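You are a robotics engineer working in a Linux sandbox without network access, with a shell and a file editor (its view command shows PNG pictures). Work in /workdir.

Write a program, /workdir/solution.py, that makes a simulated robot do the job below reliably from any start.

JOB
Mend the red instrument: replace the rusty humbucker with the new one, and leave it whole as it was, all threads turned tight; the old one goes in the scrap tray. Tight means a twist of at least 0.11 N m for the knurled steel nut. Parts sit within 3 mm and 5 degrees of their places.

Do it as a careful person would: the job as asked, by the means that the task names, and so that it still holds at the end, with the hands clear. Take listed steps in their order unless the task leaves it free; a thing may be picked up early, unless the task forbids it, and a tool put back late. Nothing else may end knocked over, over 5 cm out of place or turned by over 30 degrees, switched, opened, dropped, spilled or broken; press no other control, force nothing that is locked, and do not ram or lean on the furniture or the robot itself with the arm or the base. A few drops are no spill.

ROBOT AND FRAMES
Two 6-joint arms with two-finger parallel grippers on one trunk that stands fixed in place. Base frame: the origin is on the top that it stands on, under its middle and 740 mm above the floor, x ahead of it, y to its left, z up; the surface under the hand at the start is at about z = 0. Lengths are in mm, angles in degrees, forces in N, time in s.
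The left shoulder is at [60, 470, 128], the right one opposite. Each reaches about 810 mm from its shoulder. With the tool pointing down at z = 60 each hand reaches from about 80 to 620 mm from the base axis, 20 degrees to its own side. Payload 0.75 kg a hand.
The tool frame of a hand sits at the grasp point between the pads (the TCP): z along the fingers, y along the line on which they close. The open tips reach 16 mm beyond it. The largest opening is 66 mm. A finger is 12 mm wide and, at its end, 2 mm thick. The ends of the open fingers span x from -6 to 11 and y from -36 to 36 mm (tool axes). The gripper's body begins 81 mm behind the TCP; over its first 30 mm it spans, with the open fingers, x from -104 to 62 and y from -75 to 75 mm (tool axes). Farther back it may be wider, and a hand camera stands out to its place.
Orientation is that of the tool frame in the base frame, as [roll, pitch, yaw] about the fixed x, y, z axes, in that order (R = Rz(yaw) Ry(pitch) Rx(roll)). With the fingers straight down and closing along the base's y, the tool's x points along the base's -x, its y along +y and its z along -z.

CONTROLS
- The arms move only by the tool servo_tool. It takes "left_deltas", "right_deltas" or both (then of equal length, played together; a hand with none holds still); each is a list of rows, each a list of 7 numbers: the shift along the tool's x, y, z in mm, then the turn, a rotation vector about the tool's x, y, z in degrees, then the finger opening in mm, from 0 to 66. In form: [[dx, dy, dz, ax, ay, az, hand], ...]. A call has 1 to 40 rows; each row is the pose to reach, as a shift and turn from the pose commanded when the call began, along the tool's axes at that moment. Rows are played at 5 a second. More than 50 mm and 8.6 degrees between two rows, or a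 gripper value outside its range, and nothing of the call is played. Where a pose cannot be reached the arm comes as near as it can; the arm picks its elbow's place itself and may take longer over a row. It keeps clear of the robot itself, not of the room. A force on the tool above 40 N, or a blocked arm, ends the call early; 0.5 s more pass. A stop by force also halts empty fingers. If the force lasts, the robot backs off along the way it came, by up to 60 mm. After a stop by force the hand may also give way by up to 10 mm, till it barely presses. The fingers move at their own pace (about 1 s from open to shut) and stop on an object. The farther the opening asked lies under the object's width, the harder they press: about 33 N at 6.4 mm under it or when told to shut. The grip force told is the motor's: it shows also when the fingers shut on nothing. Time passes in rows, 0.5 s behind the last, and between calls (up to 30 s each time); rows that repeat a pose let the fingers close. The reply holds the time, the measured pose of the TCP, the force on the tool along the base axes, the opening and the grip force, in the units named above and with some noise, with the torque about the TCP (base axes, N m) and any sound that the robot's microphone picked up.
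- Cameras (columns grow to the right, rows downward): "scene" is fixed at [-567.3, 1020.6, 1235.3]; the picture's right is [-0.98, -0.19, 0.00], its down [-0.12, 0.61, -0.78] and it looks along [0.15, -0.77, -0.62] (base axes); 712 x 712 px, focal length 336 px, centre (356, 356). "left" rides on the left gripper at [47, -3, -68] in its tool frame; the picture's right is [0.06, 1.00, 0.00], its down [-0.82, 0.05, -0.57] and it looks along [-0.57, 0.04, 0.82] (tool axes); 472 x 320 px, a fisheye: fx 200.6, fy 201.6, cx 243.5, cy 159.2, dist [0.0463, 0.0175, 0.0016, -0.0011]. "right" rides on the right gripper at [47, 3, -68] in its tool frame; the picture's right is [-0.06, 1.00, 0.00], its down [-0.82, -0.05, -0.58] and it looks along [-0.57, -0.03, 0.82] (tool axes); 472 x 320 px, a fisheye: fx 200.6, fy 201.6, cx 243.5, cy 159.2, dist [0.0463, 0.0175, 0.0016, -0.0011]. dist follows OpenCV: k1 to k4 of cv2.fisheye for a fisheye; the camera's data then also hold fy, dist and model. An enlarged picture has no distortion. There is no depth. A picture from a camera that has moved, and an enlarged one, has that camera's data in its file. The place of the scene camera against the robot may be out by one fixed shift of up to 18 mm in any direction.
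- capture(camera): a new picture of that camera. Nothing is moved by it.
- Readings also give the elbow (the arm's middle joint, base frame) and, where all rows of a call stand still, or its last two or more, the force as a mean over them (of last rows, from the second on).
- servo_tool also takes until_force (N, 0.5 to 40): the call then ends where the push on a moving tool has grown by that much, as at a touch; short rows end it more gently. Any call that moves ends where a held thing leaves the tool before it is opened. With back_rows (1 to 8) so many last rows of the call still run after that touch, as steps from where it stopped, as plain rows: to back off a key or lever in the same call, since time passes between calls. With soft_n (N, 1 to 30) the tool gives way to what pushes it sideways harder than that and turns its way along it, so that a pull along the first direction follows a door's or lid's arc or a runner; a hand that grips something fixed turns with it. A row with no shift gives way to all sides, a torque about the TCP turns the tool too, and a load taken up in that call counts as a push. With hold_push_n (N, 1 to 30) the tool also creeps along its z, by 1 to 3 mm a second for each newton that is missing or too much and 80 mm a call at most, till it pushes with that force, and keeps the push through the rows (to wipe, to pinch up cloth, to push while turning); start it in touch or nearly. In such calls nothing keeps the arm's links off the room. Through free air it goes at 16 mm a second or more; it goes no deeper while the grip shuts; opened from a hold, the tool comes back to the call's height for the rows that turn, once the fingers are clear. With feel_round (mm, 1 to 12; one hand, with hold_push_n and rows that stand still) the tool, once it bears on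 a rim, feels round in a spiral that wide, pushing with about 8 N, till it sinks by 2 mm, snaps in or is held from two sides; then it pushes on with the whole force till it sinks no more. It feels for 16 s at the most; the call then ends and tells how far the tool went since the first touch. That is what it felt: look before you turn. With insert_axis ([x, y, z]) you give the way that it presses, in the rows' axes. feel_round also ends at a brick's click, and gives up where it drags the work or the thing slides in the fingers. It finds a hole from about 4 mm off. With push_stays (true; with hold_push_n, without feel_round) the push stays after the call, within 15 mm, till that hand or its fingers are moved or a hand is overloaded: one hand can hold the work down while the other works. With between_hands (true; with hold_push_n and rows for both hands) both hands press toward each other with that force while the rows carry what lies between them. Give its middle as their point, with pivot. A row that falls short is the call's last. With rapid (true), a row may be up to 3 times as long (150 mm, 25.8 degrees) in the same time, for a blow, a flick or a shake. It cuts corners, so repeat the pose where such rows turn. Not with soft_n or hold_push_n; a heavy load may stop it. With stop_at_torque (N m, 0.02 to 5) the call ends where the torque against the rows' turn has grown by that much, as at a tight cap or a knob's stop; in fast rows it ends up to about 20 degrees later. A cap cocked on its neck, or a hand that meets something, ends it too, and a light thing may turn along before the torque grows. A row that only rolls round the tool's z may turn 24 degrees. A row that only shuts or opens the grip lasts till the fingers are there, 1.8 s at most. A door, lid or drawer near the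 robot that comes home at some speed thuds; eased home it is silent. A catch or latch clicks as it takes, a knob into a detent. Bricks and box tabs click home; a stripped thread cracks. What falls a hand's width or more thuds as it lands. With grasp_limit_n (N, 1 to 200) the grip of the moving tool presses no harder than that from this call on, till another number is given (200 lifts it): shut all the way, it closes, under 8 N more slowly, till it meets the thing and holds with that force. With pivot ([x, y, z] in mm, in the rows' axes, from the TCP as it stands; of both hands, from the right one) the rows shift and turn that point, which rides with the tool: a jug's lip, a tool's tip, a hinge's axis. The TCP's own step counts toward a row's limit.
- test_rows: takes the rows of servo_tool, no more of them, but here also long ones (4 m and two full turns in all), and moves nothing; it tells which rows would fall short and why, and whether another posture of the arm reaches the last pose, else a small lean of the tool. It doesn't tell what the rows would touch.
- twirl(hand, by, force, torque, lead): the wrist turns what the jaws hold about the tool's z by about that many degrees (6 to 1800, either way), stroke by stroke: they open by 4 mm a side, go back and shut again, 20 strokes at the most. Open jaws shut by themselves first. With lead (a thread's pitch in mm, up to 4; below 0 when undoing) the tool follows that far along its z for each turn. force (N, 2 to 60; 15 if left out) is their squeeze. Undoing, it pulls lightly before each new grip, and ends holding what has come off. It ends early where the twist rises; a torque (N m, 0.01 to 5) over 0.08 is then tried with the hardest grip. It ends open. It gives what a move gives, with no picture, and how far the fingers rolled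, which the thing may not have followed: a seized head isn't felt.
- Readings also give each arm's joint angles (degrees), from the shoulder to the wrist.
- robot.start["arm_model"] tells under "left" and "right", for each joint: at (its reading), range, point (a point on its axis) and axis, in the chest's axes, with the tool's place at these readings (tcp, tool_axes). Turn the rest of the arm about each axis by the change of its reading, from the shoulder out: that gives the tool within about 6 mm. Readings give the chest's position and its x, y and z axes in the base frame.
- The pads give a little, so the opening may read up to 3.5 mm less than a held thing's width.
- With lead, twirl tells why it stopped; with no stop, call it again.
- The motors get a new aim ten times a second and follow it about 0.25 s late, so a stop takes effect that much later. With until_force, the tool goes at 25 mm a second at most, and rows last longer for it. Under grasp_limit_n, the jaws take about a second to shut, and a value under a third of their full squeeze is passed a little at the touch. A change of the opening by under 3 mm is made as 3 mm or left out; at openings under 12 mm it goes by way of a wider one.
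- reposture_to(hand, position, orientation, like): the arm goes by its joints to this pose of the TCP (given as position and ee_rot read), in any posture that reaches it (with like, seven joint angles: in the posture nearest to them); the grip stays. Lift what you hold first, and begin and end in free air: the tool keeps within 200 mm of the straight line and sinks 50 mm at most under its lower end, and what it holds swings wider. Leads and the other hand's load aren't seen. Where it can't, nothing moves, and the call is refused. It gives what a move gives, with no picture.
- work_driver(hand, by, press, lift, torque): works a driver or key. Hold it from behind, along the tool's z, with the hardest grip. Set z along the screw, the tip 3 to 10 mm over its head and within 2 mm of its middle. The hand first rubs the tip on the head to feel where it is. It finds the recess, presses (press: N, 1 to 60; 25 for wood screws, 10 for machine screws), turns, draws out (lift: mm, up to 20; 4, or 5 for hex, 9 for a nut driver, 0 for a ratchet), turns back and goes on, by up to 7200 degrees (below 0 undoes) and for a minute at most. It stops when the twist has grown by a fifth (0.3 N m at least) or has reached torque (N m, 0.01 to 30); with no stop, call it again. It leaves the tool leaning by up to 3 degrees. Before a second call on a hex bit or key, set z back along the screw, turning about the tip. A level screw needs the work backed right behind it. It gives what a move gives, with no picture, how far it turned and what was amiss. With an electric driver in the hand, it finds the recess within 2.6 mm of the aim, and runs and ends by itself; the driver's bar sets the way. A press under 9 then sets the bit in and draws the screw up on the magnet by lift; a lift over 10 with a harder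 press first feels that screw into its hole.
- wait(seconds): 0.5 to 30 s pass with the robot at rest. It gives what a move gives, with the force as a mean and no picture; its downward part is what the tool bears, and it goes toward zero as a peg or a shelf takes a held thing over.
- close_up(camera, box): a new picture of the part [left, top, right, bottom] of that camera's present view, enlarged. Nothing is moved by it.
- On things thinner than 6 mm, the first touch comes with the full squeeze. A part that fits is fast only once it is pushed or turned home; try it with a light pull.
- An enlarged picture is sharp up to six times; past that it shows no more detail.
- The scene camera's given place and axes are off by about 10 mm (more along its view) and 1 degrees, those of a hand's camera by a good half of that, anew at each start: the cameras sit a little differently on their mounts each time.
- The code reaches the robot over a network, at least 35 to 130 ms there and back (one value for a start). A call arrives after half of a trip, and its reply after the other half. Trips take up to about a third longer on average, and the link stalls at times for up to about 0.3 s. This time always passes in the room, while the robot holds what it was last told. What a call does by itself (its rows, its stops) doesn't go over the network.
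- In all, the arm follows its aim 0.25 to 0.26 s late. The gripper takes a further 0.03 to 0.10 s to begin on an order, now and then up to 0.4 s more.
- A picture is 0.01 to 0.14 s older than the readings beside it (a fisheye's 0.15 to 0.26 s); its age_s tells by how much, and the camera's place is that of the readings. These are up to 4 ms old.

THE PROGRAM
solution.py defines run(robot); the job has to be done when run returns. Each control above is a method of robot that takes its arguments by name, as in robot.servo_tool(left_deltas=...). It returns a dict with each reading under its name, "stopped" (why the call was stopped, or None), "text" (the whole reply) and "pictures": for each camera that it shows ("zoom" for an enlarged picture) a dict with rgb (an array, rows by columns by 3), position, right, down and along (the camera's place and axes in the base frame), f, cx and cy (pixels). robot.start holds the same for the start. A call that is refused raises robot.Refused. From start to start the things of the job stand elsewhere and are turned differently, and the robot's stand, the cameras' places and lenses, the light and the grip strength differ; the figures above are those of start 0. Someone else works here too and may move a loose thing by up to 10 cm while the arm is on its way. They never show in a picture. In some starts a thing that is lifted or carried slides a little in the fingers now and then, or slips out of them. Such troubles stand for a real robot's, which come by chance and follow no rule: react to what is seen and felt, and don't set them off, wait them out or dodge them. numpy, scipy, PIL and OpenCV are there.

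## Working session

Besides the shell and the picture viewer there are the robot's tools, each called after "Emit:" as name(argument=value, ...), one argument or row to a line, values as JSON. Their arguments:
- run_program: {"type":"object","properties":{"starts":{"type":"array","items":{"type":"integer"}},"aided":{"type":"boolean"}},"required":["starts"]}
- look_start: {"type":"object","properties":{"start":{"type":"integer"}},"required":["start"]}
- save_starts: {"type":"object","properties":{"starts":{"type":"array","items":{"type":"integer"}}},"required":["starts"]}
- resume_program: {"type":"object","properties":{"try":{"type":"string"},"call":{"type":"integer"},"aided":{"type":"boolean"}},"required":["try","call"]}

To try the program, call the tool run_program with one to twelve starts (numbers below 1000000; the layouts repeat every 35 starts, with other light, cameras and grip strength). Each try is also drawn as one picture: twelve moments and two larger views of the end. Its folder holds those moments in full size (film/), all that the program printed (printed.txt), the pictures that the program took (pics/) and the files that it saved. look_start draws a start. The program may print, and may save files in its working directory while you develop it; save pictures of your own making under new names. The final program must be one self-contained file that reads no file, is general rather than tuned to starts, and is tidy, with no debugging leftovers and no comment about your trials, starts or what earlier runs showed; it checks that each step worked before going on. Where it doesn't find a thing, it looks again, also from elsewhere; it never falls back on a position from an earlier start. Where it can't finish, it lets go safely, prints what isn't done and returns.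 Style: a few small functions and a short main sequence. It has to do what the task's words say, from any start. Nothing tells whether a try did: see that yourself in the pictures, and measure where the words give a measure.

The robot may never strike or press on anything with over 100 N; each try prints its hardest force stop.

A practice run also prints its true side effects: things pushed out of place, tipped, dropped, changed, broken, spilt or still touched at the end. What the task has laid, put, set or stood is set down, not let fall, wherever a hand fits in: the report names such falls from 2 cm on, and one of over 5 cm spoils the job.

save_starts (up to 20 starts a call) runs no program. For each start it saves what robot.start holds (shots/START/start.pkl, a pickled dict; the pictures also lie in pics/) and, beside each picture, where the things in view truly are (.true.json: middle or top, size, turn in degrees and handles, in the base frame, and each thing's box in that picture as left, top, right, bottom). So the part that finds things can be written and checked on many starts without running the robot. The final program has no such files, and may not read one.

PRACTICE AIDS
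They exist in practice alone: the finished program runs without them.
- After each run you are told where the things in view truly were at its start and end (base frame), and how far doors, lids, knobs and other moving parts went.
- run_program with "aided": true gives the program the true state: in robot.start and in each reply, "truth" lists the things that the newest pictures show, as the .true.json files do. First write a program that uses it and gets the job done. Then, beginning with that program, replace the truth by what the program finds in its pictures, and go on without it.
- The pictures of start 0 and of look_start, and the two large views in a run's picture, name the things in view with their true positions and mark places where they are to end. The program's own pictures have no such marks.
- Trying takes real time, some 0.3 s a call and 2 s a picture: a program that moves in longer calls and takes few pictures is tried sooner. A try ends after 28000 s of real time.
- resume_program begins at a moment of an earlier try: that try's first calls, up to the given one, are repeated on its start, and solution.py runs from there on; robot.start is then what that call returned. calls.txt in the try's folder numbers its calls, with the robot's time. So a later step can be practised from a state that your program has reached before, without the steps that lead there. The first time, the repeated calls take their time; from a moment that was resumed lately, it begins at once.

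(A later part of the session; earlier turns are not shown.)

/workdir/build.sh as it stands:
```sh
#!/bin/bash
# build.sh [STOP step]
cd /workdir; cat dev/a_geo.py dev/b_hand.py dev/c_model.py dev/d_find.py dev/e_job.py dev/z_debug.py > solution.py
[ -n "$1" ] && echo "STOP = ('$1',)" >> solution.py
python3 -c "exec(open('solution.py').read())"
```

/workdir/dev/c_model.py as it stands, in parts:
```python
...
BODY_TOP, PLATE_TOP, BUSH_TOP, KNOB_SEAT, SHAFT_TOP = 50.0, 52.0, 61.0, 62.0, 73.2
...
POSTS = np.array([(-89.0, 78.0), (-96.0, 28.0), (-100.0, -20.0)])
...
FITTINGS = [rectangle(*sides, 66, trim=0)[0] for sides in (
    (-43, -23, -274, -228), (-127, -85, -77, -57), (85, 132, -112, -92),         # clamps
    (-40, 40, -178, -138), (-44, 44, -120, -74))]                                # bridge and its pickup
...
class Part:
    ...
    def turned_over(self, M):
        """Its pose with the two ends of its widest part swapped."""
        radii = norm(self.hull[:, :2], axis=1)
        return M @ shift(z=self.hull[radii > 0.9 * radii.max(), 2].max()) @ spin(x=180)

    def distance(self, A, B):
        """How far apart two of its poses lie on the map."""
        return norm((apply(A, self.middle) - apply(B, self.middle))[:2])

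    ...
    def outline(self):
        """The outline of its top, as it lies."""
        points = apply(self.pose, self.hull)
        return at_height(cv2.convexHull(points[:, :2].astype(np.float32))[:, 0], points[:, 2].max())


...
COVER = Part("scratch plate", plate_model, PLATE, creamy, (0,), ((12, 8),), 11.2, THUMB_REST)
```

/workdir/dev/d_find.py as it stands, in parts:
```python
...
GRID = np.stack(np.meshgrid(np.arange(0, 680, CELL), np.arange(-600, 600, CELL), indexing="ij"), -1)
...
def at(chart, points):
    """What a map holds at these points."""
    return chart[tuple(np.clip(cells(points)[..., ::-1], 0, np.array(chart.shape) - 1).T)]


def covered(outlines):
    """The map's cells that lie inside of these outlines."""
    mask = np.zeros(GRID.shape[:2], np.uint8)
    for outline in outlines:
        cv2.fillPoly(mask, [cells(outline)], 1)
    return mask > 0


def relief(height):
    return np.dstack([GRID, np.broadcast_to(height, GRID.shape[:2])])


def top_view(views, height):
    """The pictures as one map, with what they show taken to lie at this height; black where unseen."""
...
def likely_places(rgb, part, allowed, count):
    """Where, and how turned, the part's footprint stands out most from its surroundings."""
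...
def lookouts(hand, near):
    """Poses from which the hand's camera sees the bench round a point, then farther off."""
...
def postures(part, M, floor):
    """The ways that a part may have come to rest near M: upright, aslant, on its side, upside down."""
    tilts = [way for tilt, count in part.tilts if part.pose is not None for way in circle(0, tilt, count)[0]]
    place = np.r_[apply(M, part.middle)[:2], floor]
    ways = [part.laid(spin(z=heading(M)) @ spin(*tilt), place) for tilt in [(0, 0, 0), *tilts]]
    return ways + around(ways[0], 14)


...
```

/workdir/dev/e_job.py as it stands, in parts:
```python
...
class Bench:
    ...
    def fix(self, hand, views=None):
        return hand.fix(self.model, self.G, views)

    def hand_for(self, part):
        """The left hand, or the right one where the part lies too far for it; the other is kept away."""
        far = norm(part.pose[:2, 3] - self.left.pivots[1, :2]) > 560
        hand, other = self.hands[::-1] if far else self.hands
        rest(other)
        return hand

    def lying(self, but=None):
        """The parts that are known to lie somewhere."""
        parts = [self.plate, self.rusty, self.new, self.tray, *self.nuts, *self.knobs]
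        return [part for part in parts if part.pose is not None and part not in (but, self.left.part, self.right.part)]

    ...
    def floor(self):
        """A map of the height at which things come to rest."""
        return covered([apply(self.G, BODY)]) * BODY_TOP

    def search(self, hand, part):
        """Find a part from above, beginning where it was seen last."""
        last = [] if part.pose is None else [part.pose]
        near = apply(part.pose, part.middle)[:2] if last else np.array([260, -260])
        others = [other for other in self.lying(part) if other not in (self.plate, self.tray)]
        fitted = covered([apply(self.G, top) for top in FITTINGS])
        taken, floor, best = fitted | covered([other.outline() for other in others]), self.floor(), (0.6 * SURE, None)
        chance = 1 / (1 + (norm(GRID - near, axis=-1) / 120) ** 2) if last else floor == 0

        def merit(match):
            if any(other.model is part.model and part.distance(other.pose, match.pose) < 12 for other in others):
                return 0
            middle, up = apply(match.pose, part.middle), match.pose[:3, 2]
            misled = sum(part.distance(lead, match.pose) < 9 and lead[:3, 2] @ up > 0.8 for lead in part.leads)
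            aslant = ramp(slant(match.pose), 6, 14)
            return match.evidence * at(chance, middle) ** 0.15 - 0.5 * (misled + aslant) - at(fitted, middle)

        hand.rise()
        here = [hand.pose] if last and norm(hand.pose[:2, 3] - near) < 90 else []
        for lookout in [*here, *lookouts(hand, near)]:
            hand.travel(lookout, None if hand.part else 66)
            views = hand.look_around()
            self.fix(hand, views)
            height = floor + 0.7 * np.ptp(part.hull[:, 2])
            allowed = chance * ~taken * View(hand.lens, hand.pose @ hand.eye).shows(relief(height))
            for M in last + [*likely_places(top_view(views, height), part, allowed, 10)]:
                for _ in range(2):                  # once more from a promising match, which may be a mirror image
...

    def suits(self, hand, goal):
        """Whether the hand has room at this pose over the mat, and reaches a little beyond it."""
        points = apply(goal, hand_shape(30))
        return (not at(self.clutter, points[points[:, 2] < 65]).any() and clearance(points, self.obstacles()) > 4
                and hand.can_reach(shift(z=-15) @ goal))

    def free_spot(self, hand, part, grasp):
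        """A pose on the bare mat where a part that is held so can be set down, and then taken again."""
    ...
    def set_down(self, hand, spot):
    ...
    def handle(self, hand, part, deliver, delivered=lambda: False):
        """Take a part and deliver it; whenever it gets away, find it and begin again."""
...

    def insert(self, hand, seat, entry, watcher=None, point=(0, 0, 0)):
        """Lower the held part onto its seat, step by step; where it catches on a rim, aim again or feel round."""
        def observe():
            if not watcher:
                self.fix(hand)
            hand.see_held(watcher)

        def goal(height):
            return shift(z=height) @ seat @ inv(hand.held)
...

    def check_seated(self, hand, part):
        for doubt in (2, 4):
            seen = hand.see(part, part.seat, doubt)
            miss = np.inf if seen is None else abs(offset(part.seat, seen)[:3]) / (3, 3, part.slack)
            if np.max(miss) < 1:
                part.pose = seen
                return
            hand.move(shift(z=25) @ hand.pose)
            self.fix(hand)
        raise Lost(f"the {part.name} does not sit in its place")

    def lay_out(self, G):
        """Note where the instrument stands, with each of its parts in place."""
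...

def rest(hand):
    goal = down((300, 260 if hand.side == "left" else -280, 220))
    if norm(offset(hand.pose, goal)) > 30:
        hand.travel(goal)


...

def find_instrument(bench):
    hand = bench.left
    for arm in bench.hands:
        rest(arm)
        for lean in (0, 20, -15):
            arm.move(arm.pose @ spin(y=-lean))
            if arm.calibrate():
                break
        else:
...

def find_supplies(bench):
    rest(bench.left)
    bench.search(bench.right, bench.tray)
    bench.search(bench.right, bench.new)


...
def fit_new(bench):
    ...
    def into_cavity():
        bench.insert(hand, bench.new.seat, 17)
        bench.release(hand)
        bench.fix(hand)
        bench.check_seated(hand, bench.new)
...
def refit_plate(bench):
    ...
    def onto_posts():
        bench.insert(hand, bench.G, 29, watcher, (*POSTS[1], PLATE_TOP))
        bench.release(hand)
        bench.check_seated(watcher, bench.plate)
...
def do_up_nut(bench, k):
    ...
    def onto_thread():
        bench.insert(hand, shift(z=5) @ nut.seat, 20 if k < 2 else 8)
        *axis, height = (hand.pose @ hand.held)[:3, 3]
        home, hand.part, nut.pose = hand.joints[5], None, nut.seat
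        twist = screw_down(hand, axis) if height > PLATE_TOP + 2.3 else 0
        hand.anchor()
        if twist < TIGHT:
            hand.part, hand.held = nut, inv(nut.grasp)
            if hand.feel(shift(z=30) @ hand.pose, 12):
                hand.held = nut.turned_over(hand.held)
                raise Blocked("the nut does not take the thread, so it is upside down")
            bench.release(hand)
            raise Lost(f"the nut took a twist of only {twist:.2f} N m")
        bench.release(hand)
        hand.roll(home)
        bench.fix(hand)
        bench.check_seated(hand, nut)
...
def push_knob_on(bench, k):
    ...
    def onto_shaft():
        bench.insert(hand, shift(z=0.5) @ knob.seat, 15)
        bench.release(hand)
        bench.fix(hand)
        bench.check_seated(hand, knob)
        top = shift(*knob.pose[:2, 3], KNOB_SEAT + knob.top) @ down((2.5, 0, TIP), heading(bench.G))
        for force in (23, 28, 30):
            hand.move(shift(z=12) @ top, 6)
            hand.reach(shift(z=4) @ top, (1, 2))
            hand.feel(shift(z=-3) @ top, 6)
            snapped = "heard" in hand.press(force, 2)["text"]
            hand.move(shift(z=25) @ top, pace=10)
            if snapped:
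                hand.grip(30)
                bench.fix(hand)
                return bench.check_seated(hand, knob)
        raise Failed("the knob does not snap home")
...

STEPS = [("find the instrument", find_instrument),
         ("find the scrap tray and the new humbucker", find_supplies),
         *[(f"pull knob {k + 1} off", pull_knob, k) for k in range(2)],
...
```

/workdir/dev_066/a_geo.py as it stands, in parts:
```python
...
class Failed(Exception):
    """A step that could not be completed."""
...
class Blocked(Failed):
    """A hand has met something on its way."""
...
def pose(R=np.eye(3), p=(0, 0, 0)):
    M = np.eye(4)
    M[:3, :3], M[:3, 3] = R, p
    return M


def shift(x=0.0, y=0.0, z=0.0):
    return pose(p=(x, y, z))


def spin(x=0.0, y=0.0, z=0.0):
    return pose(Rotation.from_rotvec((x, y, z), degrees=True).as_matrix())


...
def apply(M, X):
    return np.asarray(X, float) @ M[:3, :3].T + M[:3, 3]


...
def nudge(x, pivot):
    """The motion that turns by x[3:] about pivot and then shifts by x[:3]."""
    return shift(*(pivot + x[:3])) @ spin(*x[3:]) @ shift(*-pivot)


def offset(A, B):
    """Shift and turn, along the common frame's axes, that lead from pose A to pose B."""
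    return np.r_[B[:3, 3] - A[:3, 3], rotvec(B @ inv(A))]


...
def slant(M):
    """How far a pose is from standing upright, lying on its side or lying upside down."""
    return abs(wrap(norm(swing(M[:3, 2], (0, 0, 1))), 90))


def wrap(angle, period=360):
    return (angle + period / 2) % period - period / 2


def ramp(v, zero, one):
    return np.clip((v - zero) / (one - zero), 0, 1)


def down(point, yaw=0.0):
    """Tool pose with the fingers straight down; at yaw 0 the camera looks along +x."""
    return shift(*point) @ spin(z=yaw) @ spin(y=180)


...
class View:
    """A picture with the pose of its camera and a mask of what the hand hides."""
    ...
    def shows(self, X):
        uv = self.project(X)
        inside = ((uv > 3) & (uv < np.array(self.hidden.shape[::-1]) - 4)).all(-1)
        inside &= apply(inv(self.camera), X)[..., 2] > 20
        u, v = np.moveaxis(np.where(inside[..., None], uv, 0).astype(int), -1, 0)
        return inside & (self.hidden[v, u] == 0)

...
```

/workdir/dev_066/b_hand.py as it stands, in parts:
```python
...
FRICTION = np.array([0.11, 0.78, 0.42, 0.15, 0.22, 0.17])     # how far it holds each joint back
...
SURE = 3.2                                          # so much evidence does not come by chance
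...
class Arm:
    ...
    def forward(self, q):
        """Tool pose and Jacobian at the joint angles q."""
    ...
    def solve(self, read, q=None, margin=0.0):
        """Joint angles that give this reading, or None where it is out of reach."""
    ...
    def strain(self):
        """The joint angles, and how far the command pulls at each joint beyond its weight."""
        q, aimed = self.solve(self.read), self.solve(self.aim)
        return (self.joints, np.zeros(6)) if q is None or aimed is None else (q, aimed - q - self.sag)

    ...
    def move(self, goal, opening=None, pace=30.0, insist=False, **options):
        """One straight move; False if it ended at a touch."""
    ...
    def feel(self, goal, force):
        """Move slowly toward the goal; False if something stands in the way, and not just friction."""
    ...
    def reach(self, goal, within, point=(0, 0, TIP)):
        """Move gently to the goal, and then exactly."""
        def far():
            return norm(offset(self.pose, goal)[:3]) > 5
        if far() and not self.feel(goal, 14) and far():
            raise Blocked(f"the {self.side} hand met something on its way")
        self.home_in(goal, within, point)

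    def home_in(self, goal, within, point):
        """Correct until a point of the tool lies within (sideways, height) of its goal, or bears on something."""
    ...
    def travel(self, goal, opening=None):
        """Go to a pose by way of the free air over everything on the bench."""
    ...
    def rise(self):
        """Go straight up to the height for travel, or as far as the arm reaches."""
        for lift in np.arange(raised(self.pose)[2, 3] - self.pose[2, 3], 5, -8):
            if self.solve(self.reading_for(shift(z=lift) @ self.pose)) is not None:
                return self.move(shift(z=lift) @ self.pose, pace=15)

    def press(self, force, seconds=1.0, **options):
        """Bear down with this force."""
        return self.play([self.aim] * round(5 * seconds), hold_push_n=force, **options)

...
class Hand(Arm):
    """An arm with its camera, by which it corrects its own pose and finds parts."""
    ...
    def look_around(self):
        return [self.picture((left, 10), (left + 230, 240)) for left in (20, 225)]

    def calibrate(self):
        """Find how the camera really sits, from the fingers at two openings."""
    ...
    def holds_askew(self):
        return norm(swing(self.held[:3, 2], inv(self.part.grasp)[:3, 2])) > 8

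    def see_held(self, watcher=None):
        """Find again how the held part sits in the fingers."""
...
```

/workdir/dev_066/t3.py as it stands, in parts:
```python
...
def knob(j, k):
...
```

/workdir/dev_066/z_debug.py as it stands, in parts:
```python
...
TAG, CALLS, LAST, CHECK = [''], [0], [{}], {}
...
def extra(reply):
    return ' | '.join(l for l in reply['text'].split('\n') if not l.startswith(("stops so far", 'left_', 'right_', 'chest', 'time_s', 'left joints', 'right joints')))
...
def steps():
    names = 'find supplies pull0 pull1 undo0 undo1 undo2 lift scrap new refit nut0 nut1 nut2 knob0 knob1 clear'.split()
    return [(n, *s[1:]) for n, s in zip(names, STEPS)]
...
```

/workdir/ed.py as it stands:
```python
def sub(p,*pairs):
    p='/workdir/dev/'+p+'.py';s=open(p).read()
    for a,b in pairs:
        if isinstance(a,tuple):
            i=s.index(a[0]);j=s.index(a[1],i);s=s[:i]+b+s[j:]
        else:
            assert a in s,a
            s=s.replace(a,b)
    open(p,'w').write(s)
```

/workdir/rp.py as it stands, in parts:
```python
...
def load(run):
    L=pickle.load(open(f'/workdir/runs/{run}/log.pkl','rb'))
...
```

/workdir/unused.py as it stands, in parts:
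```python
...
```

View /workdir/m.png

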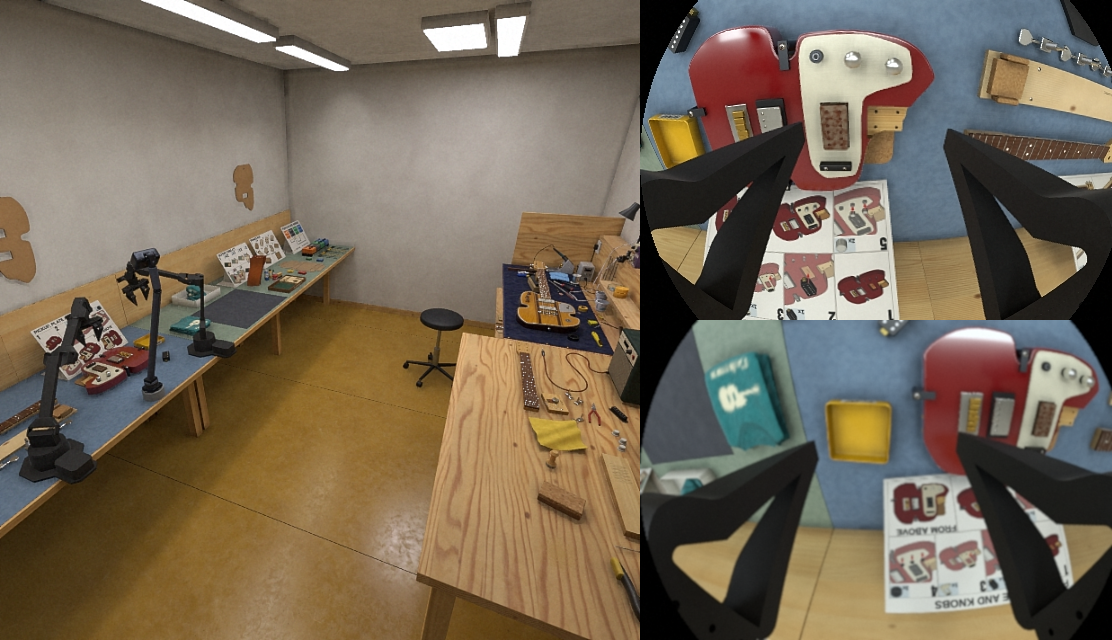

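```bash
cd /workdir && cat > /tmp/s.py <<'EOF'
import pickle, numpy as np, types
src=''.join(open(f'dev/{n}.py').read() for n in 'a_geo b_hand c_model d_find e_job'.split())
exec(src)
np.set_printoptions(precision=1, suppress=True, linewidth=200)
r=types.SimpleNamespace(start=pickle.load(open('shots/159/start.pkl','rb')))
h=Hand(r,'left')
goal=down((300,260,220))
q=h.joints.copy()
for _ in range(12):
    M,J=h.forward(q); step=np.linalg.lstsq(J,offset(M,goal),rcond=1e-6)[0]; q+=step/max(1,abs(step).max()/12); print(q, step)
def solve2(self, read, q=None, margin=0.0):
    q = np.array(self.joints if q is None else q, float)
    for _ in range(40):
        M, J = self.forward(q)
        step = np.linalg.lstsq(J, offset(M, read), rcond=1e-6)[0]
        q += step / max(1, abs(step).max() / 12)
        q[2] = max(q[2], self.limits[2,0]+0)
        if abs(step).max() < 1e-3:
            q[5] = wrap(q[5])
            return q if ((q > self.limits[:, 0] + margin) & (q < self.limits[:, 1] - margin)).all() else None
print(solve2(h,goal))
EOF
python3 /tmp/s.py
```

```text
[ 62.8  52.2  -1.9  -0.  132.2  62.4] [  -13.3  1921.3 -3896.2    -0.6  1972.4   -13.4]
[ 62.3  57.9 -13.9  -0.  138.4  61.9] [ -13.3  151.6 -322.1   -0.7  168.1  -13.4]
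[ 61.3  63.2 -25.9  -0.1 144.9  60.8] [ -13.3   70.9 -158.9   -0.8   85.6  -13.6]
[ 59.6  68.2 -37.9  -0.2 151.6  59.2] [-13.2  40.5 -97.   -0.8  54.3 -13.6]
[ 57.2  72.8 -49.9  -0.4 158.6  56.6] [-12.8  23.7 -62.   -0.9  36.3 -13.3]
[ 53.4  76.9 -61.9  -0.6 166.1  52.6] [-11.9  12.8 -38.   -0.8  23.7 -12.5]
[ 47.2  80.1 -73.9  -1.  174.2  46.2] [-10.1   5.2 -19.6  -0.6  13.3 -10.6]
[ 41.5  80.5 -78.3  -0.7 177.9  40.8] [-5.7  0.4 -4.4  0.3  3.6 -5.4]
[ 41.2  80.3 -77.8   0.9 177.6  42.1] [-0.4 -0.2  0.5  1.6 -0.3  1.3]
[ 41.2  80.3 -77.8   0.7 177.6  41.8] [ 0.  -0.   0.  -0.2 -0.  -0.2]
[ 41.2  80.3 -77.8   0.7 177.6  41.8] [ 0.  0. -0.  0. -0.  0.]
[ 41.2  80.3 -77.8   0.7 177.6  41.8] [ 0.  0. -0. -0. -0. -0.]
None
```

```bash
cd /workdir && cat > /tmp/e.py <<'EOF'
from ed import sub
sub('b_hand', ('''        q = np.array(self.joints if q is None else q, float)
''', '''        q = np.array(self.joints if q is None else q, float)
        q[2] = max(q[2], 25)                                   # a straight elbow could bend either way
'''), ('''        q, sway, lags = self.solve(self.aim), (3 * FRICTION + 2) * (1, -1, 1, 1, 1, 1), []
''', '''        q, sway, lags = self.strain()[0] + self.sag, (3 * FRICTION + 2) * (1, -1, 1, 1, 1, 1), []
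'''))
sub('z_debug', ("extra(LAST[0])[:300]", "extra({'text': '', **LAST[0]})[:300]"))
EOF
PYTHONPATH=. python3 /tmp/e.py; cat > /tmp/s.py <<'EOF'
import pickle, numpy as np, types
src=''.join(open(f'dev/{n}.py').read() for n in 'a_geo b_hand c_model d_find e_job'.split())
exec(src)
np.set_printoptions(precision=1, suppress=True, linewidth=200)
r=types.SimpleNamespace(start=pickle.load(open('shots/159/start.pkl','rb')))
h=Hand(r,'left')
print(h.solve(down((300,260,220))), h.solve(h.read), h.joints)
rng=np.random.default_rng(0); bad=0
for k in range(600):
    q=np.array([rng.uniform(-10,70),rng.uniform(-20,65),rng.uniform(12,130),rng.uniform(-30,30),0,rng.uniform(-160,160)]); q[4]=np.clip(181-q[1]-q[2]+rng.uniform(-30,30),-100,125)
    M=h.forward(q)[0]
    for seed in (None,q+rng.normal(0,1,6)):
        s=h.solve(M,seed)
        if s is None or abs(s-q).max()>0.1: bad+=1; print(seed is None, q,s)
print(bad)
EOF
OMP_NUM_THREADS=1 python3 /tmp/s.py | tail -20; ./build.sh pull0
```

```text
True [ 53.6  30.   27.4 -25.  125.  -56.6] None
True [ 65.4  48.2  26.4 -22.5  92.6  37.2] None
True [  11.3  -14.4   16.9    3.2  125.  -101.2] None
True [ -9.  -15.5  14.7   4.4 125.   92. ] None
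True [  40.1   60.6  121.8   -4.7   -6.2 -124.4] None
True [  -0.1   62.2  124.1   -9.9    1.2 -127.1] None
True [ 13.8  64.9 116.2 -20.7  -5.7 -41.1] None
True [ 55.9  45.8  29.6 -10.3 105.1 -72.7] None
True [ -6.6 -18.2  20.4  -9.3 125.  -56. ] None
True [  53.6   34.7   21.4  -15.    98.  -103. ] None
True [ 14.9 -19.2  20.8  19.6 125.   76. ] None
True [ -6.  -18.8  23.3   3.1 125.  157.9] None
True [ 37.5  39.3 129.7  19.  -12.7 -87.9] [  37.5   39.3  129.7 -161.    12.8   92.1]
True [ 61.7  62.8 125.4 -11.  -24.5 140.2] [ 61.7  62.8 125.5 169.   24.6 -39.8]
True [ 40.8  62.3 129.1 -29.9 -29.7   0.2] None
True [ 55.1  55.1 124.   -7.7 -25.9 -74.4] None
True [  23.3   53.   120.5    2.4   -0.6 -127.1] None
True [ 13.3 -17.1  15.4  -7.4 125.  107.4] None
True [ 69.5  41.9  18.2  26.3 116.2 131.2] [ 69.5  48.8   4.3  28.1 122.5 134.9]
23
```

Emit:
run_program(
  starts=[159],
)

```text
start 159: the program ran to its end; ended at 98 s after 101 calls; force stops 0; side effects: none; picture: runs/069_start159/film.png
truly, at the start (base frame, mm): new humbucker middle [193.0, -292.0, 14.0], turned -137.0 degrees; scratch plate middle [349.0, 17.0, 58.0], turned -90.0 degrees; knurled steel nut middle [277.0, 65.0, 56.0], turned -90.0 degrees; knurled steel nut middle [270.0, 15.0, 56.0], turned -90.0 degrees; knurled steel nut middle [266.0, -33.0, 56.0], turned -90.0 degrees; dome knob middle [277.0, 65.0, 71.0], turned -90.0 degrees; dome knob middle [270.0, 15.0, 71.0], turned -90.0 degrees; rusty humbucker middle [366.0, -13.0, 50.0], turned -90.0 degrees; scrap tray top [410.0, -386.0, 4.0], turned -97.0 degrees; scrap tray middle [410.0, -386.0, 15.0], turned -97.0 degrees; leaflet middle [617.0, -127.0, 133.0], turned -85.0 degrees; bass tuner middle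 [202.0, 325.0, 28.0], turned -92.0 degrees
truly, at the end (base frame, mm): new humbucker middle [193.0, -292.0, 14.0], turned -137.0 degrees; scratch plate middle [349.0, 17.0, 58.0], turned -90.0 degrees; knurled steel nut middle [277.0, 65.0, 56.0], turned -90.0 degrees; knurled steel nut middle [270.0, 15.0, 56.0], turned -90.0 degrees; knurled steel nut middle [266.0, -33.0, 56.0], turned -90.0 degrees; dome knob middle [277.0, 65.0, 71.0], turned -90.0 degrees; dome knob middle [270.0, 15.0, 71.0], turned -90.0 degrees; rusty humbucker middle [366.0, -13.0, 50.0], turned -90.0 degrees; scrap tray top [410.0, -386.0, 4.0], turned -97.0 degrees; bass tuner middle [202.0, 325.0, 28.0], turned -92.0 degrees; bass tuner middle [204.0, 440.0, 28.0], turned -88.0 degrees; scrap tray middle [410.0, -386.0, 15.0], turned -97.0 degrees; leaflet middle [617.0, -127.0, 133.0], turned -85.0 degrees; bass neck middle [415.0, 566.0, 13.0], turned -90.0 degrees; bass tuner middle [201.0, 555.0, 28.0], turned -94.0 degrees
```

```bash
cd /workdir && head -12 runs/069_start159/printed.txt | cut -c1-200; cat > /tmp/s.py <<'EOF'
import pickle, numpy as np, types
src=''.join(open(f'dev/{n}.py').read() for n in 'a_geo b_hand c_model d_find e_job'.split())
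exec(src)
np.set_printoptions(precision=1, suppress=True, linewidth=200)
r=types.SimpleNamespace(start=pickle.load(open('shots/159/start.pkl','rb')))
h=Hand(r,'left')
def mk(seedmin, loopmin):
    def solve(self, read, q=None, margin=0.0):
        q = np.array(self.joints if q is None else q, float)
        q[2]=max(q[2],seedmin)
        for _ in range(40):
            q[2]=max(q[2],loopmin)
            M, J = self.forward(q)
            step = np.linalg.lstsq(J, offset(M, read), rcond=1e-6)[0]
            q += step / max(1, abs(step).max() / 12)
            if abs(step).max() < 1e-3:
                q[5] = wrap(q[5])
                return q if ((q > self.limits[:, 0] + margin) & (q < self.limits[:, 1] - margin)).all() else None
    return solve
rng=np.random.default_rng(0)
def rq():
    while 1:
        q=np.array([rng.uniform(-10,75),rng.uniform(-20,69),rng.uniform(14,130),rng.uniform(-20,20),0,rng.uniform(-160,160)]); q[4]=181-q[1]-q[2]+rng.uniform(-30,30)
        z=h.forward(q)[0][2,3]
        if 20<q[4]<125 and 10<z<260: return q
cases=[(rq(),rq()) for _ in range(400)]
for a,b in ((-99,-99),(25,-99),(13,13),(25,13)):
    f=mk(a,b); bad=[0,0,0]
    for q,s in cases:
        M=h.forward(q)[0]
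        for k,seed in enumerate((None,s,q+0.5)):
            o=f(h,M,seed); bad[k]+= o is None or abs(o-q).max()>0.1
    print(a,b,bad)
EOF
OMP_NUM_THREADS=1 python3 /tmp/s.py
```

```text
== find call 0
  l travel [300. 260. 220.] miss [ 2.3 -1.3 -3.6] [0.6 0.4 0. ] gap 66.0 c1 
 > tune left sag [ 0.   -0.57 -0.43 -0.05 -0.01  0.  ] friction [0.09 0.62 0.41 0.12 0.24 0.14]
  l travel [300. 260. 220.] miss [-0.1 -0.1  0.6] [-0.1 -0.1 -0.1] gap 66.0 c7 
  l find_instrument [300.1 260.1 219.4] miss [-0.1  0.  -0.2] [-0.  0. -0.] gap 66.0 c8 
  l grip at [300.3 260.3 219.6] j6 41.2 F [2.0, -1.6, 1.3] Tz 0.02 gap 24.2 c9 
  l grip at [300.3 260.3 219.5] j6 41.2 F [0.3, -1.7, 2.2] Tz 0.03 gap 66.0 c11 
   fit fingers_model #[0, 1] share 0.93 ev 7.7 d [ 2.46 -3.44 -3.13] [ 0.4  -0.53 -0.07]
  r travel [ 300. -280.  220.] miss [ 1.3 -0.6  1.5] [ 0.3 -0.3 -0.2] gap 66.0 c13 
  r find_instrument [ 298.7 -279.4  218.5] miss [0.1 0.  0. ] [0. 0. 0.] gap 66.0 c14 
  r grip at [ 298.3 -279.2  218.5] j6 -38.4 F [1.6, 1.4, 0.8] Tz -0.02 gap 24.6 c15 
  r grip at [ 298.3 -279.2  218.5] j6 -38.4 F [1.5, 1.2, -0.7] Tz 0.03 gap 66.0 c17 
-99 -99 [np.int64(394), np.int64(1), np.int64(0)]
25 -99 [np.int64(4), np.int64(1), np.int64(0)]
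13 13 [np.int64(6), np.int64(0), np.int64(0)]
25 13 [np.int64(6), np.int64(0), np.int64(0)]
```

```bash
cd /workdir && cat > /tmp/e.py <<'EOF'
from ed import sub
sub('b_hand', ('''        q[2] = max(q[2], 25)                                   # a straight elbow could bend either way
        for _ in range(40):
''', '''        for _ in range(40):
            q[2] = max(q[2], 13)                               # a straight elbow could bend either way
'''))
EOF
PYTHONPATH=. python3 /tmp/e.py; df -h /workdir | tail -1
```

```text
/dev/vda        252G   24G   58G  29% /
```

Emit:
save_starts(
  starts=[5000,5001,5002,5003,5004,5005,5006,5007,5008,5009,5010,5011,5012,5013,5014,5015,5016,5017,5018,5019],
)

```text
shots/5000: start.pkl, pics/000_scene.true.json, pics/000_right.true.json, pics/000_left.true.json
shots/5001: start.pkl, pics/000_scene.true.json, pics/000_right.true.json, pics/000_left.true.json
shots/5002: start.pkl, pics/000_scene.true.json, pics/000_right.true.json, pics/000_left.true.json
shots/5003: start.pkl, pics/000_scene.true.json, pics/000_right.true.json, pics/000_left.true.json
shots/5004: start.pkl, pics/000_scene.true.json, pics/000_right.true.json, pics/000_left.true.json
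shots/5005: start.pkl, pics/000_scene.true.json, pics/000_right.true.json, pics/000_left.true.json
shots/5006: start.pkl, pics/000_scene.true.json, pics/000_right.true.json, pics/000_left.true.json
shots/5007: start.pkl, pics/000_scene.true.json, pics/000_right.true.json, pics/000_left.true.json
shots/5008: start.pkl, pics/000_scene.true.json, pics/000_right.true.json, pics/000_left.true.json
shots/5009: start.pkl, pics/000_scene.true.json, pics/000_right.true.json, pics/000_left.true.json
shots/5010: start.pkl, pics/000_scene.true.json, pics/000_right.true.json, pics/000_left.true.json
shots/5011: start.pkl, pics/000_scene.true.json, pics/000_right.true.json, pics/000_left.true.json
shots/5012: start.pkl, pics/000_scene.true.json, pics/000_right.true.json, pics/000_left.true.json
shots/5013: start.pkl, pics/000_scene.true.json, pics/000_right.true.json, pics/000_left.true.json
shots/5014: start.pkl, pics/000_scene.true.json, pics/000_right.true.json, pics/000_left.true.json
shots/5015: start.pkl, pics/000_scene.true.json, pics/000_right.true.json, pics/000_left.true.json
shots/5016: start.pkl, pics/000_scene.true.json, pics/000_right.true.json, pics/000_left.true.json
shots/5017: start.pkl, pics/000_scene.true.json, pics/000_right.true.json, pics/000_left.true.json
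shots/5018: start.pkl, pics/000_scene.true.json, pics/000_right.true.json, pics/000_left.true.json
shots/5019: start.pkl, pics/000_scene.true.json, pics/000_right.true.json, pics/000_left.true.json
```

Emit:
save_starts(
  starts=[5020,5021,5022,5023,5024,5025,5026,5027,5028,5029,5030,5031,5032,5033,5034,5035,5036,5037,5038,5039],
)

```text
shots/5020: start.pkl, pics/000_scene.true.json, pics/000_right.true.json, pics/000_left.true.json
shots/5021: start.pkl, pics/000_scene.true.json, pics/000_right.true.json, pics/000_left.true.json
shots/5022: start.pkl, pics/000_scene.true.json, pics/000_right.true.json, pics/000_left.true.json
shots/5023: start.pkl, pics/000_scene.true.json, pics/000_right.true.json, pics/000_left.true.json
shots/5024: start.pkl, pics/000_scene.true.json, pics/000_right.true.json, pics/000_left.true.json
shots/5025: start.pkl, pics/000_scene.true.json, pics/000_right.true.json, pics/000_left.true.json
shots/5026: start.pkl, pics/000_scene.true.json, pics/000_right.true.json, pics/000_left.true.json
shots/5027: start.pkl, pics/000_scene.true.json, pics/000_right.true.json, pics/000_left.true.json
shots/5028: start.pkl, pics/000_scene.true.json, pics/000_right.true.json, pics/000_left.true.json
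shots/5029: start.pkl, pics/000_scene.true.json, pics/000_right.true.json, pics/000_left.true.json
shots/5030: start.pkl, pics/000_scene.true.json, pics/000_right.true.json, pics/000_left.true.json
shots/5031: start.pkl, pics/000_scene.true.json, pics/000_right.true.json, pics/000_left.true.json
shots/5032: start.pkl, pics/000_scene.true.json, pics/000_right.true.json, pics/000_left.true.json
shots/5033: start.pkl, pics/000_scene.true.json, pics/000_right.true.json, pics/000_left.true.json
shots/5034: start.pkl, pics/000_scene.true.json, pics/000_right.true.json, pics/000_left.true.json
shots/5035: start.pkl, pics/000_scene.true.json, pics/000_right.true.json, pics/000_left.true.json
shots/5036: start.pkl, pics/000_scene.true.json, pics/000_right.true.json, pics/000_left.true.json
shots/5037: start.pkl, pics/000_scene.true.json, pics/000_right.true.json, pics/000_left.true.json
shots/5038: start.pkl, pics/000_scene.true.json, pics/000_right.true.json, pics/000_left.true.json
shots/5039: start.pkl, pics/000_scene.true.json, pics/000_right.true.json, pics/000_left.true.json
```

```bash
cd /workdir && cat > /tmp/s.py <<'EOF'
import pickle, numpy as np, types
src=''.join(open(f'dev/{n}.py').read() for n in 'a_geo b_hand c_model d_find e_job'.split())
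exec(src)
np.set_printoptions(precision=0, suppress=True, linewidth=200)
for n in list(range(5000,5040))+[159]:
    r=types.SimpleNamespace(start=pickle.load(open(f'shots/{n}/start.pkl','rb')))
    o=[]
    for side,y in (('left',260),('right',-280)):
        h=Hand(r,side); o.append(f'{h.read[:3,3]} {h.joints[[1,2,4]]} {h.solve(down((300,y,220))) is not None}')
    print(n, n%35, *o, r.start['chest position'], np.array(r.start['arm_model']['left']['point'][1]))
EOF
OMP_NUM_THREADS=1 python3 /tmp/s.py
```

```text
5000 30 [287.  32. 274.] [ 41.  17. 123.] True [ 386. -339.  242.] [-1. 88. 93.] True [0.1, 0.1, 128.0] [ 60. 470.   0.]
5001 31 [396. 470. 203.] [-4. 99. 85.] True [ 283. -308.  350.] [-11.  78. 113.] True [-0.1, 0.1, 127.9] [ 60. 470.   0.]
5002 32 [287.  27. 240.] [ 34.  37. 110.] True [ 302. -290.  330.] [ -8.  79. 110.] True [0.1, 0.2, 127.9] [ 60. 470.   0.]
5003 33 [339.  98. 266.] [ 26.  46. 109.] True [ 345. -235.  242.] [ 2. 84. 94.] True [-0.1, -0.1, 128.0] [ 60. 470.   0.]
5004 34 [288.   9. 240.] [ 44.  20. 118.] True [ 329. -258.  279.] [ -2.  83. 100.] True [0.2, -0.0, 128.0] [ 60. 470.   0.]
5005 0 [287.  23. 240.] [ 36.  35. 111.] True [ 300. -291.  300.] [-10.  87. 104.] True [-0.1, -0.1, 128.0] [ 60. 470.   0.]
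5006 1 [286.  38. 280.] [ 38.  21. 122.] True [ 341. -325.  294.] [ -6.  85. 102.] True [0.1, 0.2, 127.9] [ 60. 470.   0.]
5007 2 [395. 470. 234.] [-4. 93. 92.] True [ 369. -285.  241.] [ 1. 87. 93.] True [0.0, -0.2, 128.1] [ 60. 470.   0.]
5008 3 [396. 471. 237.] [-4. 93. 92.] True [ 370. -272.  241.] [ 2. 85. 94.] True [0.1, -0.2, 128.0] [ 60. 470.   0.]
5009 4 [288.  12. 240.] [ 41.  24. 116.] True [ 309. -282.  333.] [ -5.  76. 110.] True [0.0, -0.1, 128.2] [ 60. 470.   0.]
5010 5 [395. 470. 236.] [-4. 93. 92.] True [ 360. -307.  242.] [-3. 91. 93.] True [0.1, 0.1, 128.0] [ 60. 470.   0.]
5011 6 [284.  46. 260.] [ 30.  41. 111.] True [ 395. -351.  277.] [  1.  80. 100.] True [-0.1, 0.1, 127.8] [ 60. 470.   0.]
5012 7 [397. 471. 299.] [ -2.  79. 104.] True [ 314. -276.  304.] [ -5.  82. 105.] True [0.0, -0.2, 128.0] [ 60. 470.   0.]
5013 8 [397. 470. 306.] [ -2.  77. 106.] True [ 280. -217.  311.] [ -2.  76. 106.] True [0.1, -0.1, 128.0] [ 60. 470.   0.]
5014 9 [288.  22. 240.] [ 36.  34. 111.] True [ 374. -399.  272.] [-6. 88. 98.] True [-0.1, -0.1, 128.1] [ 60. 470.   0.]
5015 10 [288.  15. 240.] [ 39.  28. 114.] True [ 304. -287.  274.] [-9. 92. 99.] True [-0.1, 0.0, 128.0] [ 60. 470.   0.]
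5016 11 [288.  15. 240.] [ 39.  28. 114.] True [ 314. -275.  286.] [ -6.  86. 101.] True [0.1, -0.0, 128.1] [ 60. 470.   0.]
5017 12 [288.  25. 240.] [ 35.  36. 110.] True [ 278. -218.  312.] [ -2.  76. 107.] True [-0.1, 0.2, 127.9] [ 60. 470.   0.]
5018 13 [397. 470. 279.] [ -3.  84. 100.] True [ 320. -269.  284.] [ -4.  85. 101.] True [-0.0, 0.1, 128.0] [ 60. 470.   0.]
5019 14 [288.  14. 240.] [ 40.  27. 114.] True [ 312. -279.  322.] [ -5.  78. 108.] True [-0.1, -0.2, 128.1] [ 60. 470.   0.]
5020 15 [348.  60. 240.] [ 36.  34. 111.] True [ 369. -280.  242.] [ 1. 86. 94.] True [0.0, -0.0, 128.0] [ 60. 470.   0.]
5021 16 [397. 471. 308.] [ -2.  77. 106.] True [ 272. -227.  313.] [ -4.  79. 106.] True [-0.1, 0.1, 128.1] [ 60. 470.   0.]
5022 17 [350.  48. 240.] [ 42.  23. 116.] True [ 308. -284.  338.] [ -5.  75. 111.] True [0.2, 0.2, 128.0] [ 60. 470.   0.]
5023 18 [300. 470. 325.] [-19.  91. 109.] True [ 293. -298.  332.] [-10.  81. 110.] True [0.0, 0.2, 128.1] [ 60. 470.   0.]
5024 19 [289.  10. 240.] [ 43.  21. 117.] True [ 366. -380.  295.] [ -6.  84. 103.] True [0.0, -0.0, 128.1] [ 60. 470.   0.]
5025 20 [287.  34. 240.] [ 32.  42. 108.] True [ 324. -325.  267.] [-10.  94.  97.] True [-0.0, -0.0, 128.1] [ 60. 470.   0.]
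5026 21 [396. 469. 236.] [-4. 93. 92.] True [ 324. -264.  242.] [-4. 92. 93.] True [-0.1, 0.2, 128.1] [ 60. 470.   0.]
5027 22 [288.  17. 240.] [ 38.  30. 113.] True [ 296. -294.  309.] [-10.  86. 105.] True [-0.1, -0.2, 128.0] [ 60. 470.   0.]
5028 23 [396. 470. 235.] [-4. 93. 92.] True [ 414. -312.  241.] [ 6. 80. 95.] True [0.0, 0.0, 127.9] [ 60. 470.   0.]
5029 24 [287.  31. 239.] [ 33.  40. 109.] True [ 320. -269.  293.] [ -4.  82. 102.] True [-0.1, -0.2, 127.9] [ 60. 470.   0.]
5030 25 [287.  24. 240.] [ 35.  35. 111.] True [ 267. -232.  329.] [ -5.  76. 110.] True [-0.0, -0.2, 128.0] [ 60. 470.   0.]
5031 26 [347.  62. 240.] [ 34.  36. 110.] True [ 299. -189.  276.] [  3.  77. 101.] True [0.0, 0.1, 128.0] [ 60. 470.   0.]
5032 27 [350.  47. 243.] [ 42.  23. 116.] True [ 326. -260.  291.] [ -2.  81. 102.] True [0.1, 0.1, 127.9] [ 60. 470.   0.]
5033 28 [346.  68. 240.] [ 32.  40. 108.] True [ 338. -246.  264.] [ 0. 82. 98.] True [-0.0, 0.1, 127.9] [ 60. 470.   0.]
5034 29 [288.  15. 240.] [ 40.  27. 114.] True [ 310. -281.  333.] [ -5.  75. 110.] True [-0.2, 0.0, 128.2] [ 60. 470.   0.]
5035 30 [396. 470. 236.] [-4. 93. 92.] True [ 413. -350.  241.] [ 3. 84. 94.] True [-0.2, -0.0, 127.8] [ 60. 470.   0.]
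5036 31 [300. 470. 321.] [-19.  92. 108.] True [ 299. -293.  326.] [ -8.  81. 109.] True [0.0, 0.0, 128.0] [ 60. 470.   0.]
5037 32 [348.  55. 240.] [ 37.  31. 112.] True [ 292. -300.  335.] [-10.  80. 110.] True [0.1, -0.1, 128.0] [ 60. 470.   0.]
5038 33 [338.  99. 240.] [ 23.  55. 103.] True [ 282. -213.  292.] [ -2.  80. 102.] True [-0.0, 0.3, 127.9] [ 60. 470.   0.]
5039 34 [288.  14. 240.] [ 40.  27. 114.] True [ 355. -276.  242.] [-1. 88. 93.] True [0.1, -0.1, 127.9] [ 60. 470.   0.]
159 19 [289.  26. 258.] [ 46.  10. 126.] True [ 296. -295.  336.] [ -8.  79. 111.] True [0.2, -0.1, 128.2] [ 60. 470.   0.]
```

```bash
cd /workdir && cp -r dev dev_069 && cat > /tmp/e.py <<'EOF'
from ed import sub
sub('e_job',
(('''    def search(self, hand, part):''', '''    def suits(self'''),
'''    def search(self, hand, part):
        """Find a part from above, beginning where it was seen last."""
        hunt = Hunt(self, part)
        hand.rise()
        here = [hand.pose] if hunt.last and norm(hand.pose[:2, 3] - hunt.near) < 90 else []
        for lookout in [*here, *lookouts(hand, hunt.near)]:
            hand.travel(lookout, None if hand.part else 66)
            views = hand.look_around()
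            self.fix(hand, views)
            hunt.scan(hand, views)
            if hunt.score > SURE:
                break
        if hunt.found is None:
            raise Failed(f"the {part.name} is nowhere to be seen")
        part.leads = (*part.leads, hunt.found)
        reverse = part in self.nuts and hunt.found[:3, 2] @ part.pose[:3, 2] < 0    # a nut's two faces look alike
        part.pose = part.turned_over(hunt.found) if reverse else hunt.found

'''),
(('''    def insert(self, hand, seat''', '''    def check_seated'''), ''),
('''def rest(hand):
''', '''class Hunt:
    """The search for one part: where it is likely to lie, and the best match so far."""

    def __init__(self, bench, part):
        self.part, self.last = part, [] if part.pose is None else [part.pose]
        self.near = apply(part.pose, part.middle)[:2] if self.last else np.array([260, -260])
        self.others = [other for other in bench.lying(part) if other not in (bench.plate, bench.tray)]
        self.floor, self.fitted = bench.floor(), covered([apply(bench.G, top) for top in FITTINGS])
        self.chance = 1 / (1 + (norm(GRID - self.near, axis=-1) / 120) ** 2) if self.last else self.floor == 0
        self.score, self.found = 0.6 * SURE, None

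    def merit(self, match):
        part, M = self.part, match.pose
        if any(other.model is part.model and part.distance(other.pose, M) < 12 for other in self.others):
            return 0
        middle, aslant = apply(M, part.middle), ramp(slant(M), 6, 14)
        misled = sum(part.distance(lead, M) < 9 and lead[:3, 2] @ M[:3, 2] > 0.8 for lead in part.leads)
        return match.evidence * at(self.chance, middle) ** 0.15 - 0.5 * (misled + aslant) - at(self.fitted, middle)

    def scan(self, hand, views):
        """Take a close look at each of the likely places in these views."""
        part, height = self.part, self.floor + 0.7 * np.ptp(self.part.hull[:, 2])
        taken = self.fitted | covered([other.outline() for other in self.others])
        allowed = self.chance * ~taken * View(hand.lens, hand.pose @ hand.eye).shows(relief(height))
        for M in self.last + [*likely_places(top_view(views, height), part, allowed, 10)]:
            for _ in range(2):                      # once more from a promising match, which may be a mirror image
                ways = postures(part, M, at(self.floor, apply(M, part.middle)))
                match = max(hand.match(part, ways, 8, 10 if self.last else 3), key=self.merit)
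                if self.merit(match) <= self.score:
                    break
                self.score, self.found = self.merit(match), match.pose
                M = match.pose
            if self.score > 1.2 * SURE:
                return


@dataclass
class Insertion:
    """Lowering the held part onto its seat."""
    bench: Bench
    hand: Hand
    seat: np.ndarray
    entry: int                      # so far above the seat it is still free
    watcher: Hand = None            # the other hand, where that has to do the looking
    point: tuple = (0, 0, 0)        # the point of the part that is aimed

    def observe(self):
        if not self.watcher:
            self.bench.fix(self.hand)
        self.hand.see_held(self.watcher)

    def goal(self, height):
        return shift(z=height) @ self.seat @ inv(self.hand.held)

    def miss(self):
        return offset(self.seat @ shift(*self.point), self.hand.pose @ self.hand.held @ shift(*self.point))

    def seated(self):
        return norm(self.miss()[:2]) < 3 and self.miss()[2] < self.hand.part.slack

    def lower(self):
        """Aim, and go down step by step until the part is in or catches on a rim."""
        hand = self.hand
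        for height, within in ((self.entry + 4, (1.5, 2.5)), (self.entry, (0.7, 1.5))):
            hand.reach(self.goal(height), within, apply(hand.held, self.point))
            self.observe()
        for height in range(self.entry - 7, 2, -7):
            hand.home_in(self.goal(height), (0.9, 2), apply(hand.held, self.point))
            hand.see_held(self.watcher)
            if self.miss()[2] > height + 3.5 or norm(self.miss()[3:5]) > 4:
                return
        hand.feel(self.goal(-1), 8)

    def press_home(self, feel_round):
        """Press the part lightly onto its seat; True if it is then seen to be there."""
        upright = (self.hand.aim[:3, :3].T @ (0, 0, -1)).tolist()
        if feel_round and not self.seated():
            self.hand.press(5, feel_round=3, insert_axis=upright)
        if not self.seated():
            return False
        self.hand.press(5, insert_axis=upright)
        self.hand.see_held(self.watcher)
        return self.seated()

    def run(self):
        hand = self.hand
        hand.travel(self.goal(self.entry + 22))
        self.observe()
        for attempt in range(6):
            if not self.watcher and hand.holds_askew():
                raise Blocked(f"the {hand.part.name} has turned in the fingers")
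            self.lower()
            if self.press_home(feel_round=attempt > 0):
                return
            hand.move(shift(z=self.entry + 6 - self.miss()[2]) @ hand.pose, pace=4)
            hand.see_held(self.watcher)
        raise Blocked(f"the {hand.part.name} does not go into its place")


def rest(hand):
'''),
('bench.insert(hand, bench.new.seat, 17)', 'Insertion(bench, hand, bench.new.seat, 17).run()'),
('bench.insert(hand, bench.G, 29, watcher, (*POSTS[1], PLATE_TOP))', 'Insertion(bench, hand, bench.G, 29, watcher, (*POSTS[1], PLATE_TOP)).run()'),
('bench.insert(hand, shift(z=5) @ nut.seat, 20 if k < 2 else 8)', 'Insertion(bench, hand, shift(z=5) @ nut.seat, 20 if k < 2 else 8).run()'),
('bench.insert(hand, shift(z=0.5) @ knob.seat, 15)', 'Insertion(bench, hand, shift(z=0.5) @ knob.seat, 15).run()'),
(('def find_instrument(bench):', 'def find_supplies'),
'''def calibrate_cameras(bench):
    for hand in bench.hands:
        rest(hand)
        for lean in (0, 20, -15):
            hand.move(hand.pose @ spin(y=-lean))
            if hand.calibrate():
                break
        else:
            raise Failed(f"the {hand.side} camera does not show the fingers")


def survey(hand, M):
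    """The instrument's pose with its heading taken from a move along it, since the wrist may read degrees out."""
    ends = []
    for place in ((-90, 170, 170), (-90, 40, 150)):
        hand.travel(M @ down(place))
        if not hand.fix(closed_model, M):
            return None
        ends.append((hand.read[:3, 3], hand.pose[:3, 3]))
    (read, seen), (read_to, seen_to) = ends
    turn = np.degrees(np.angle(complex(*(read_to - read)[:2]) / complex(*(seen_to - seen)[:2])))
    correction = nudge(np.r_[(read_to - seen_to)[:2], 0, 0, 0, turn], seen_to)
    hand.error = offset(hand.read, correction @ hand.pose)
    return correction @ M


def find_instrument(bench):
    hand = bench.left
    for lookout in lookouts(hand, (360, 60)):
        hand.travel(lookout)
        views = hand.look_around()
        places = likely_places(top_view(views, PLATE_TOP), COVER, 1, 2)
        M = next((M for M in places if hand.fix(closed_model, M, views)), None)
        if M is not None and (G := survey(hand, M)) is not None:
            return bench.lay_out(G)
    raise Failed("the red instrument is nowhere to be seen")


'''),
('''STEPS = [("find the instrument", find_instrument),
''', '''STEPS = [("calibrate the hands' cameras", calibrate_cameras),
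         ("find the instrument", find_instrument),
'''),
)
sub('z_debug', ("names = 'find supplies", "names = 'cameras find supplies"))
EOF
PYTHONPATH=. python3 /tmp/e.py; python3 unused.py | grep -v '^unused.*\(view\|eye\)$'; ./build.sh; sed -n '/^def take_off/,$p' dev/e_job.py | sed -n '1,20p;95,160p'
```

```text
long fit 27
unused any_tone b
long scrap_rusty 26
1688 120
def take_off(bench, parts, post):
    """Take a knob or a nut off its post and set it on the mat."""
    hand, part = bench.hand_for(parts[post]), parts[post]
    spot = bench.free_spot(hand, part, part.grasp)
    bench.handle(hand, part, lambda: bench.set_down(hand, spot))


def hold_plate_aside(bench):
    hand = bench.left
    hand.travel(bench.G @ shift(-40, 210, 64) @ inv(hand.held))


def lift_plate(bench):
    def aside():
        bench.model = open_model
        hold_plate_aside(bench)
    rest(bench.right)
    bench.handle(bench.left, bench.plate, aside)


        bench.release(hand)
        hand.roll(home)
        bench.fix(hand)
        bench.check_seated(hand, nut)
    bench.handle(hand, nut, onto_thread)


def push_knob_on(bench, k):
    hand, knob = bench.hand_for(bench.knobs[k]), bench.knobs[k]
    knob.seat = shift(*bench.nuts[k].pose[:2, 3], KNOB_SEAT) @ spin(z=heading(bench.G))

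    def onto_shaft():
        Insertion(bench, hand, shift(z=0.5) @ knob.seat, 15).run()
        bench.release(hand)
        bench.fix(hand)
        bench.check_seated(hand, knob)
        top = shift(*knob.pose[:2, 3], KNOB_SEAT + knob.top) @ down((2.5, 0, TIP), heading(bench.G))
        for force in (23, 28, 30):
            hand.move(shift(z=12) @ top, 6)
            hand.reach(shift(z=4) @ top, (1, 2))
            hand.feel(shift(z=-3) @ top, 6)
            snapped = "heard" in hand.press(force, 2)["text"]
            hand.move(shift(z=25) @ top, pace=10)
            if snapped:
                hand.grip(30)
                bench.fix(hand)
                return bench.check_seated(hand, knob)
        raise Failed("the knob does not snap home")
    bench.handle(hand, knob, onto_shaft)


def clear_hands(bench):
    for hand in bench.hands:
        rest(hand)


def pull_knob(bench, post):
    take_off(bench, bench.knobs, post)


def undo_nut(bench, post):
    take_off(bench, bench.nuts, post)


STEPS = [("calibrate the hands' cameras", calibrate_cameras),
         ("find the instrument", find_instrument),
         ("find the scrap tray and the new humbucker", find_supplies),
         *[(f"pull knob {k + 1} off", pull_knob, k) for k in range(2)],
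         *[(f"undo nut {k + 1}", undo_nut, k) for k in range(3)],
         ("lift the scratch plate", lift_plate),
         ("lay the rusty humbucker in the scrap tray", scrap_rusty),
         ("set the new humbucker in", fit_new),
         ("put the scratch plate back", refit_plate),
         *[(f"do nut {k + 1} up tight", do_up_nut, k) for k in range(3)],
         *[(f"push knob {k + 1} on", push_knob_on, k) for k in range(2)],
         ("clear the hands", clear_hands)]


def carry_out(bench, step, *arguments):
    """Do a step; begin it again if a hand meets something or loses its load on the way."""
    for _ in range(3):
        try:
            return step(bench, *arguments)
        except (Lost, Blocked) as trouble:
            print("Beginning the step again:", trouble)
    step(bench, *arguments)
```

```bash
cd /workdir && cat > /tmp/e.py <<'EOF'
from ed import sub
sub('e_job',
(('def pull_knob(bench, post):', 'STEPS = ['), ''),
(('def take_off(bench, parts, post):', 'def scrap_rusty'),
'''def take_off(bench, part):
    """Take a knob or a nut off its post and set it on the mat."""
    hand = bench.hand_for(part)
    spot = bench.free_spot(hand, part, part.grasp)
    bench.handle(hand, part, lambda: bench.set_down(hand, spot))


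def pull_knob(bench, k):
    take_off(bench, bench.knobs[k])


def undo_nut(bench, k):
    take_off(bench, bench.nuts[k])


def lift_plate(bench):
    hand = bench.left

    def hold_aside():
        bench.model = open_model
        hand.travel(bench.G @ shift(-40, 210, 64) @ inv(hand.held))
    rest(bench.right)
    bench.handle(hand, bench.plate, hold_aside)


'''))
EOF
PYTHONPATH=. python3 /tmp/e.py; python3 unused.py | grep -v '^unused.*\(view\|eye\)$'; ./build.sh
```

```text
long fit 27
unused any_tone b
long scrap_rusty 26
1685 120
```

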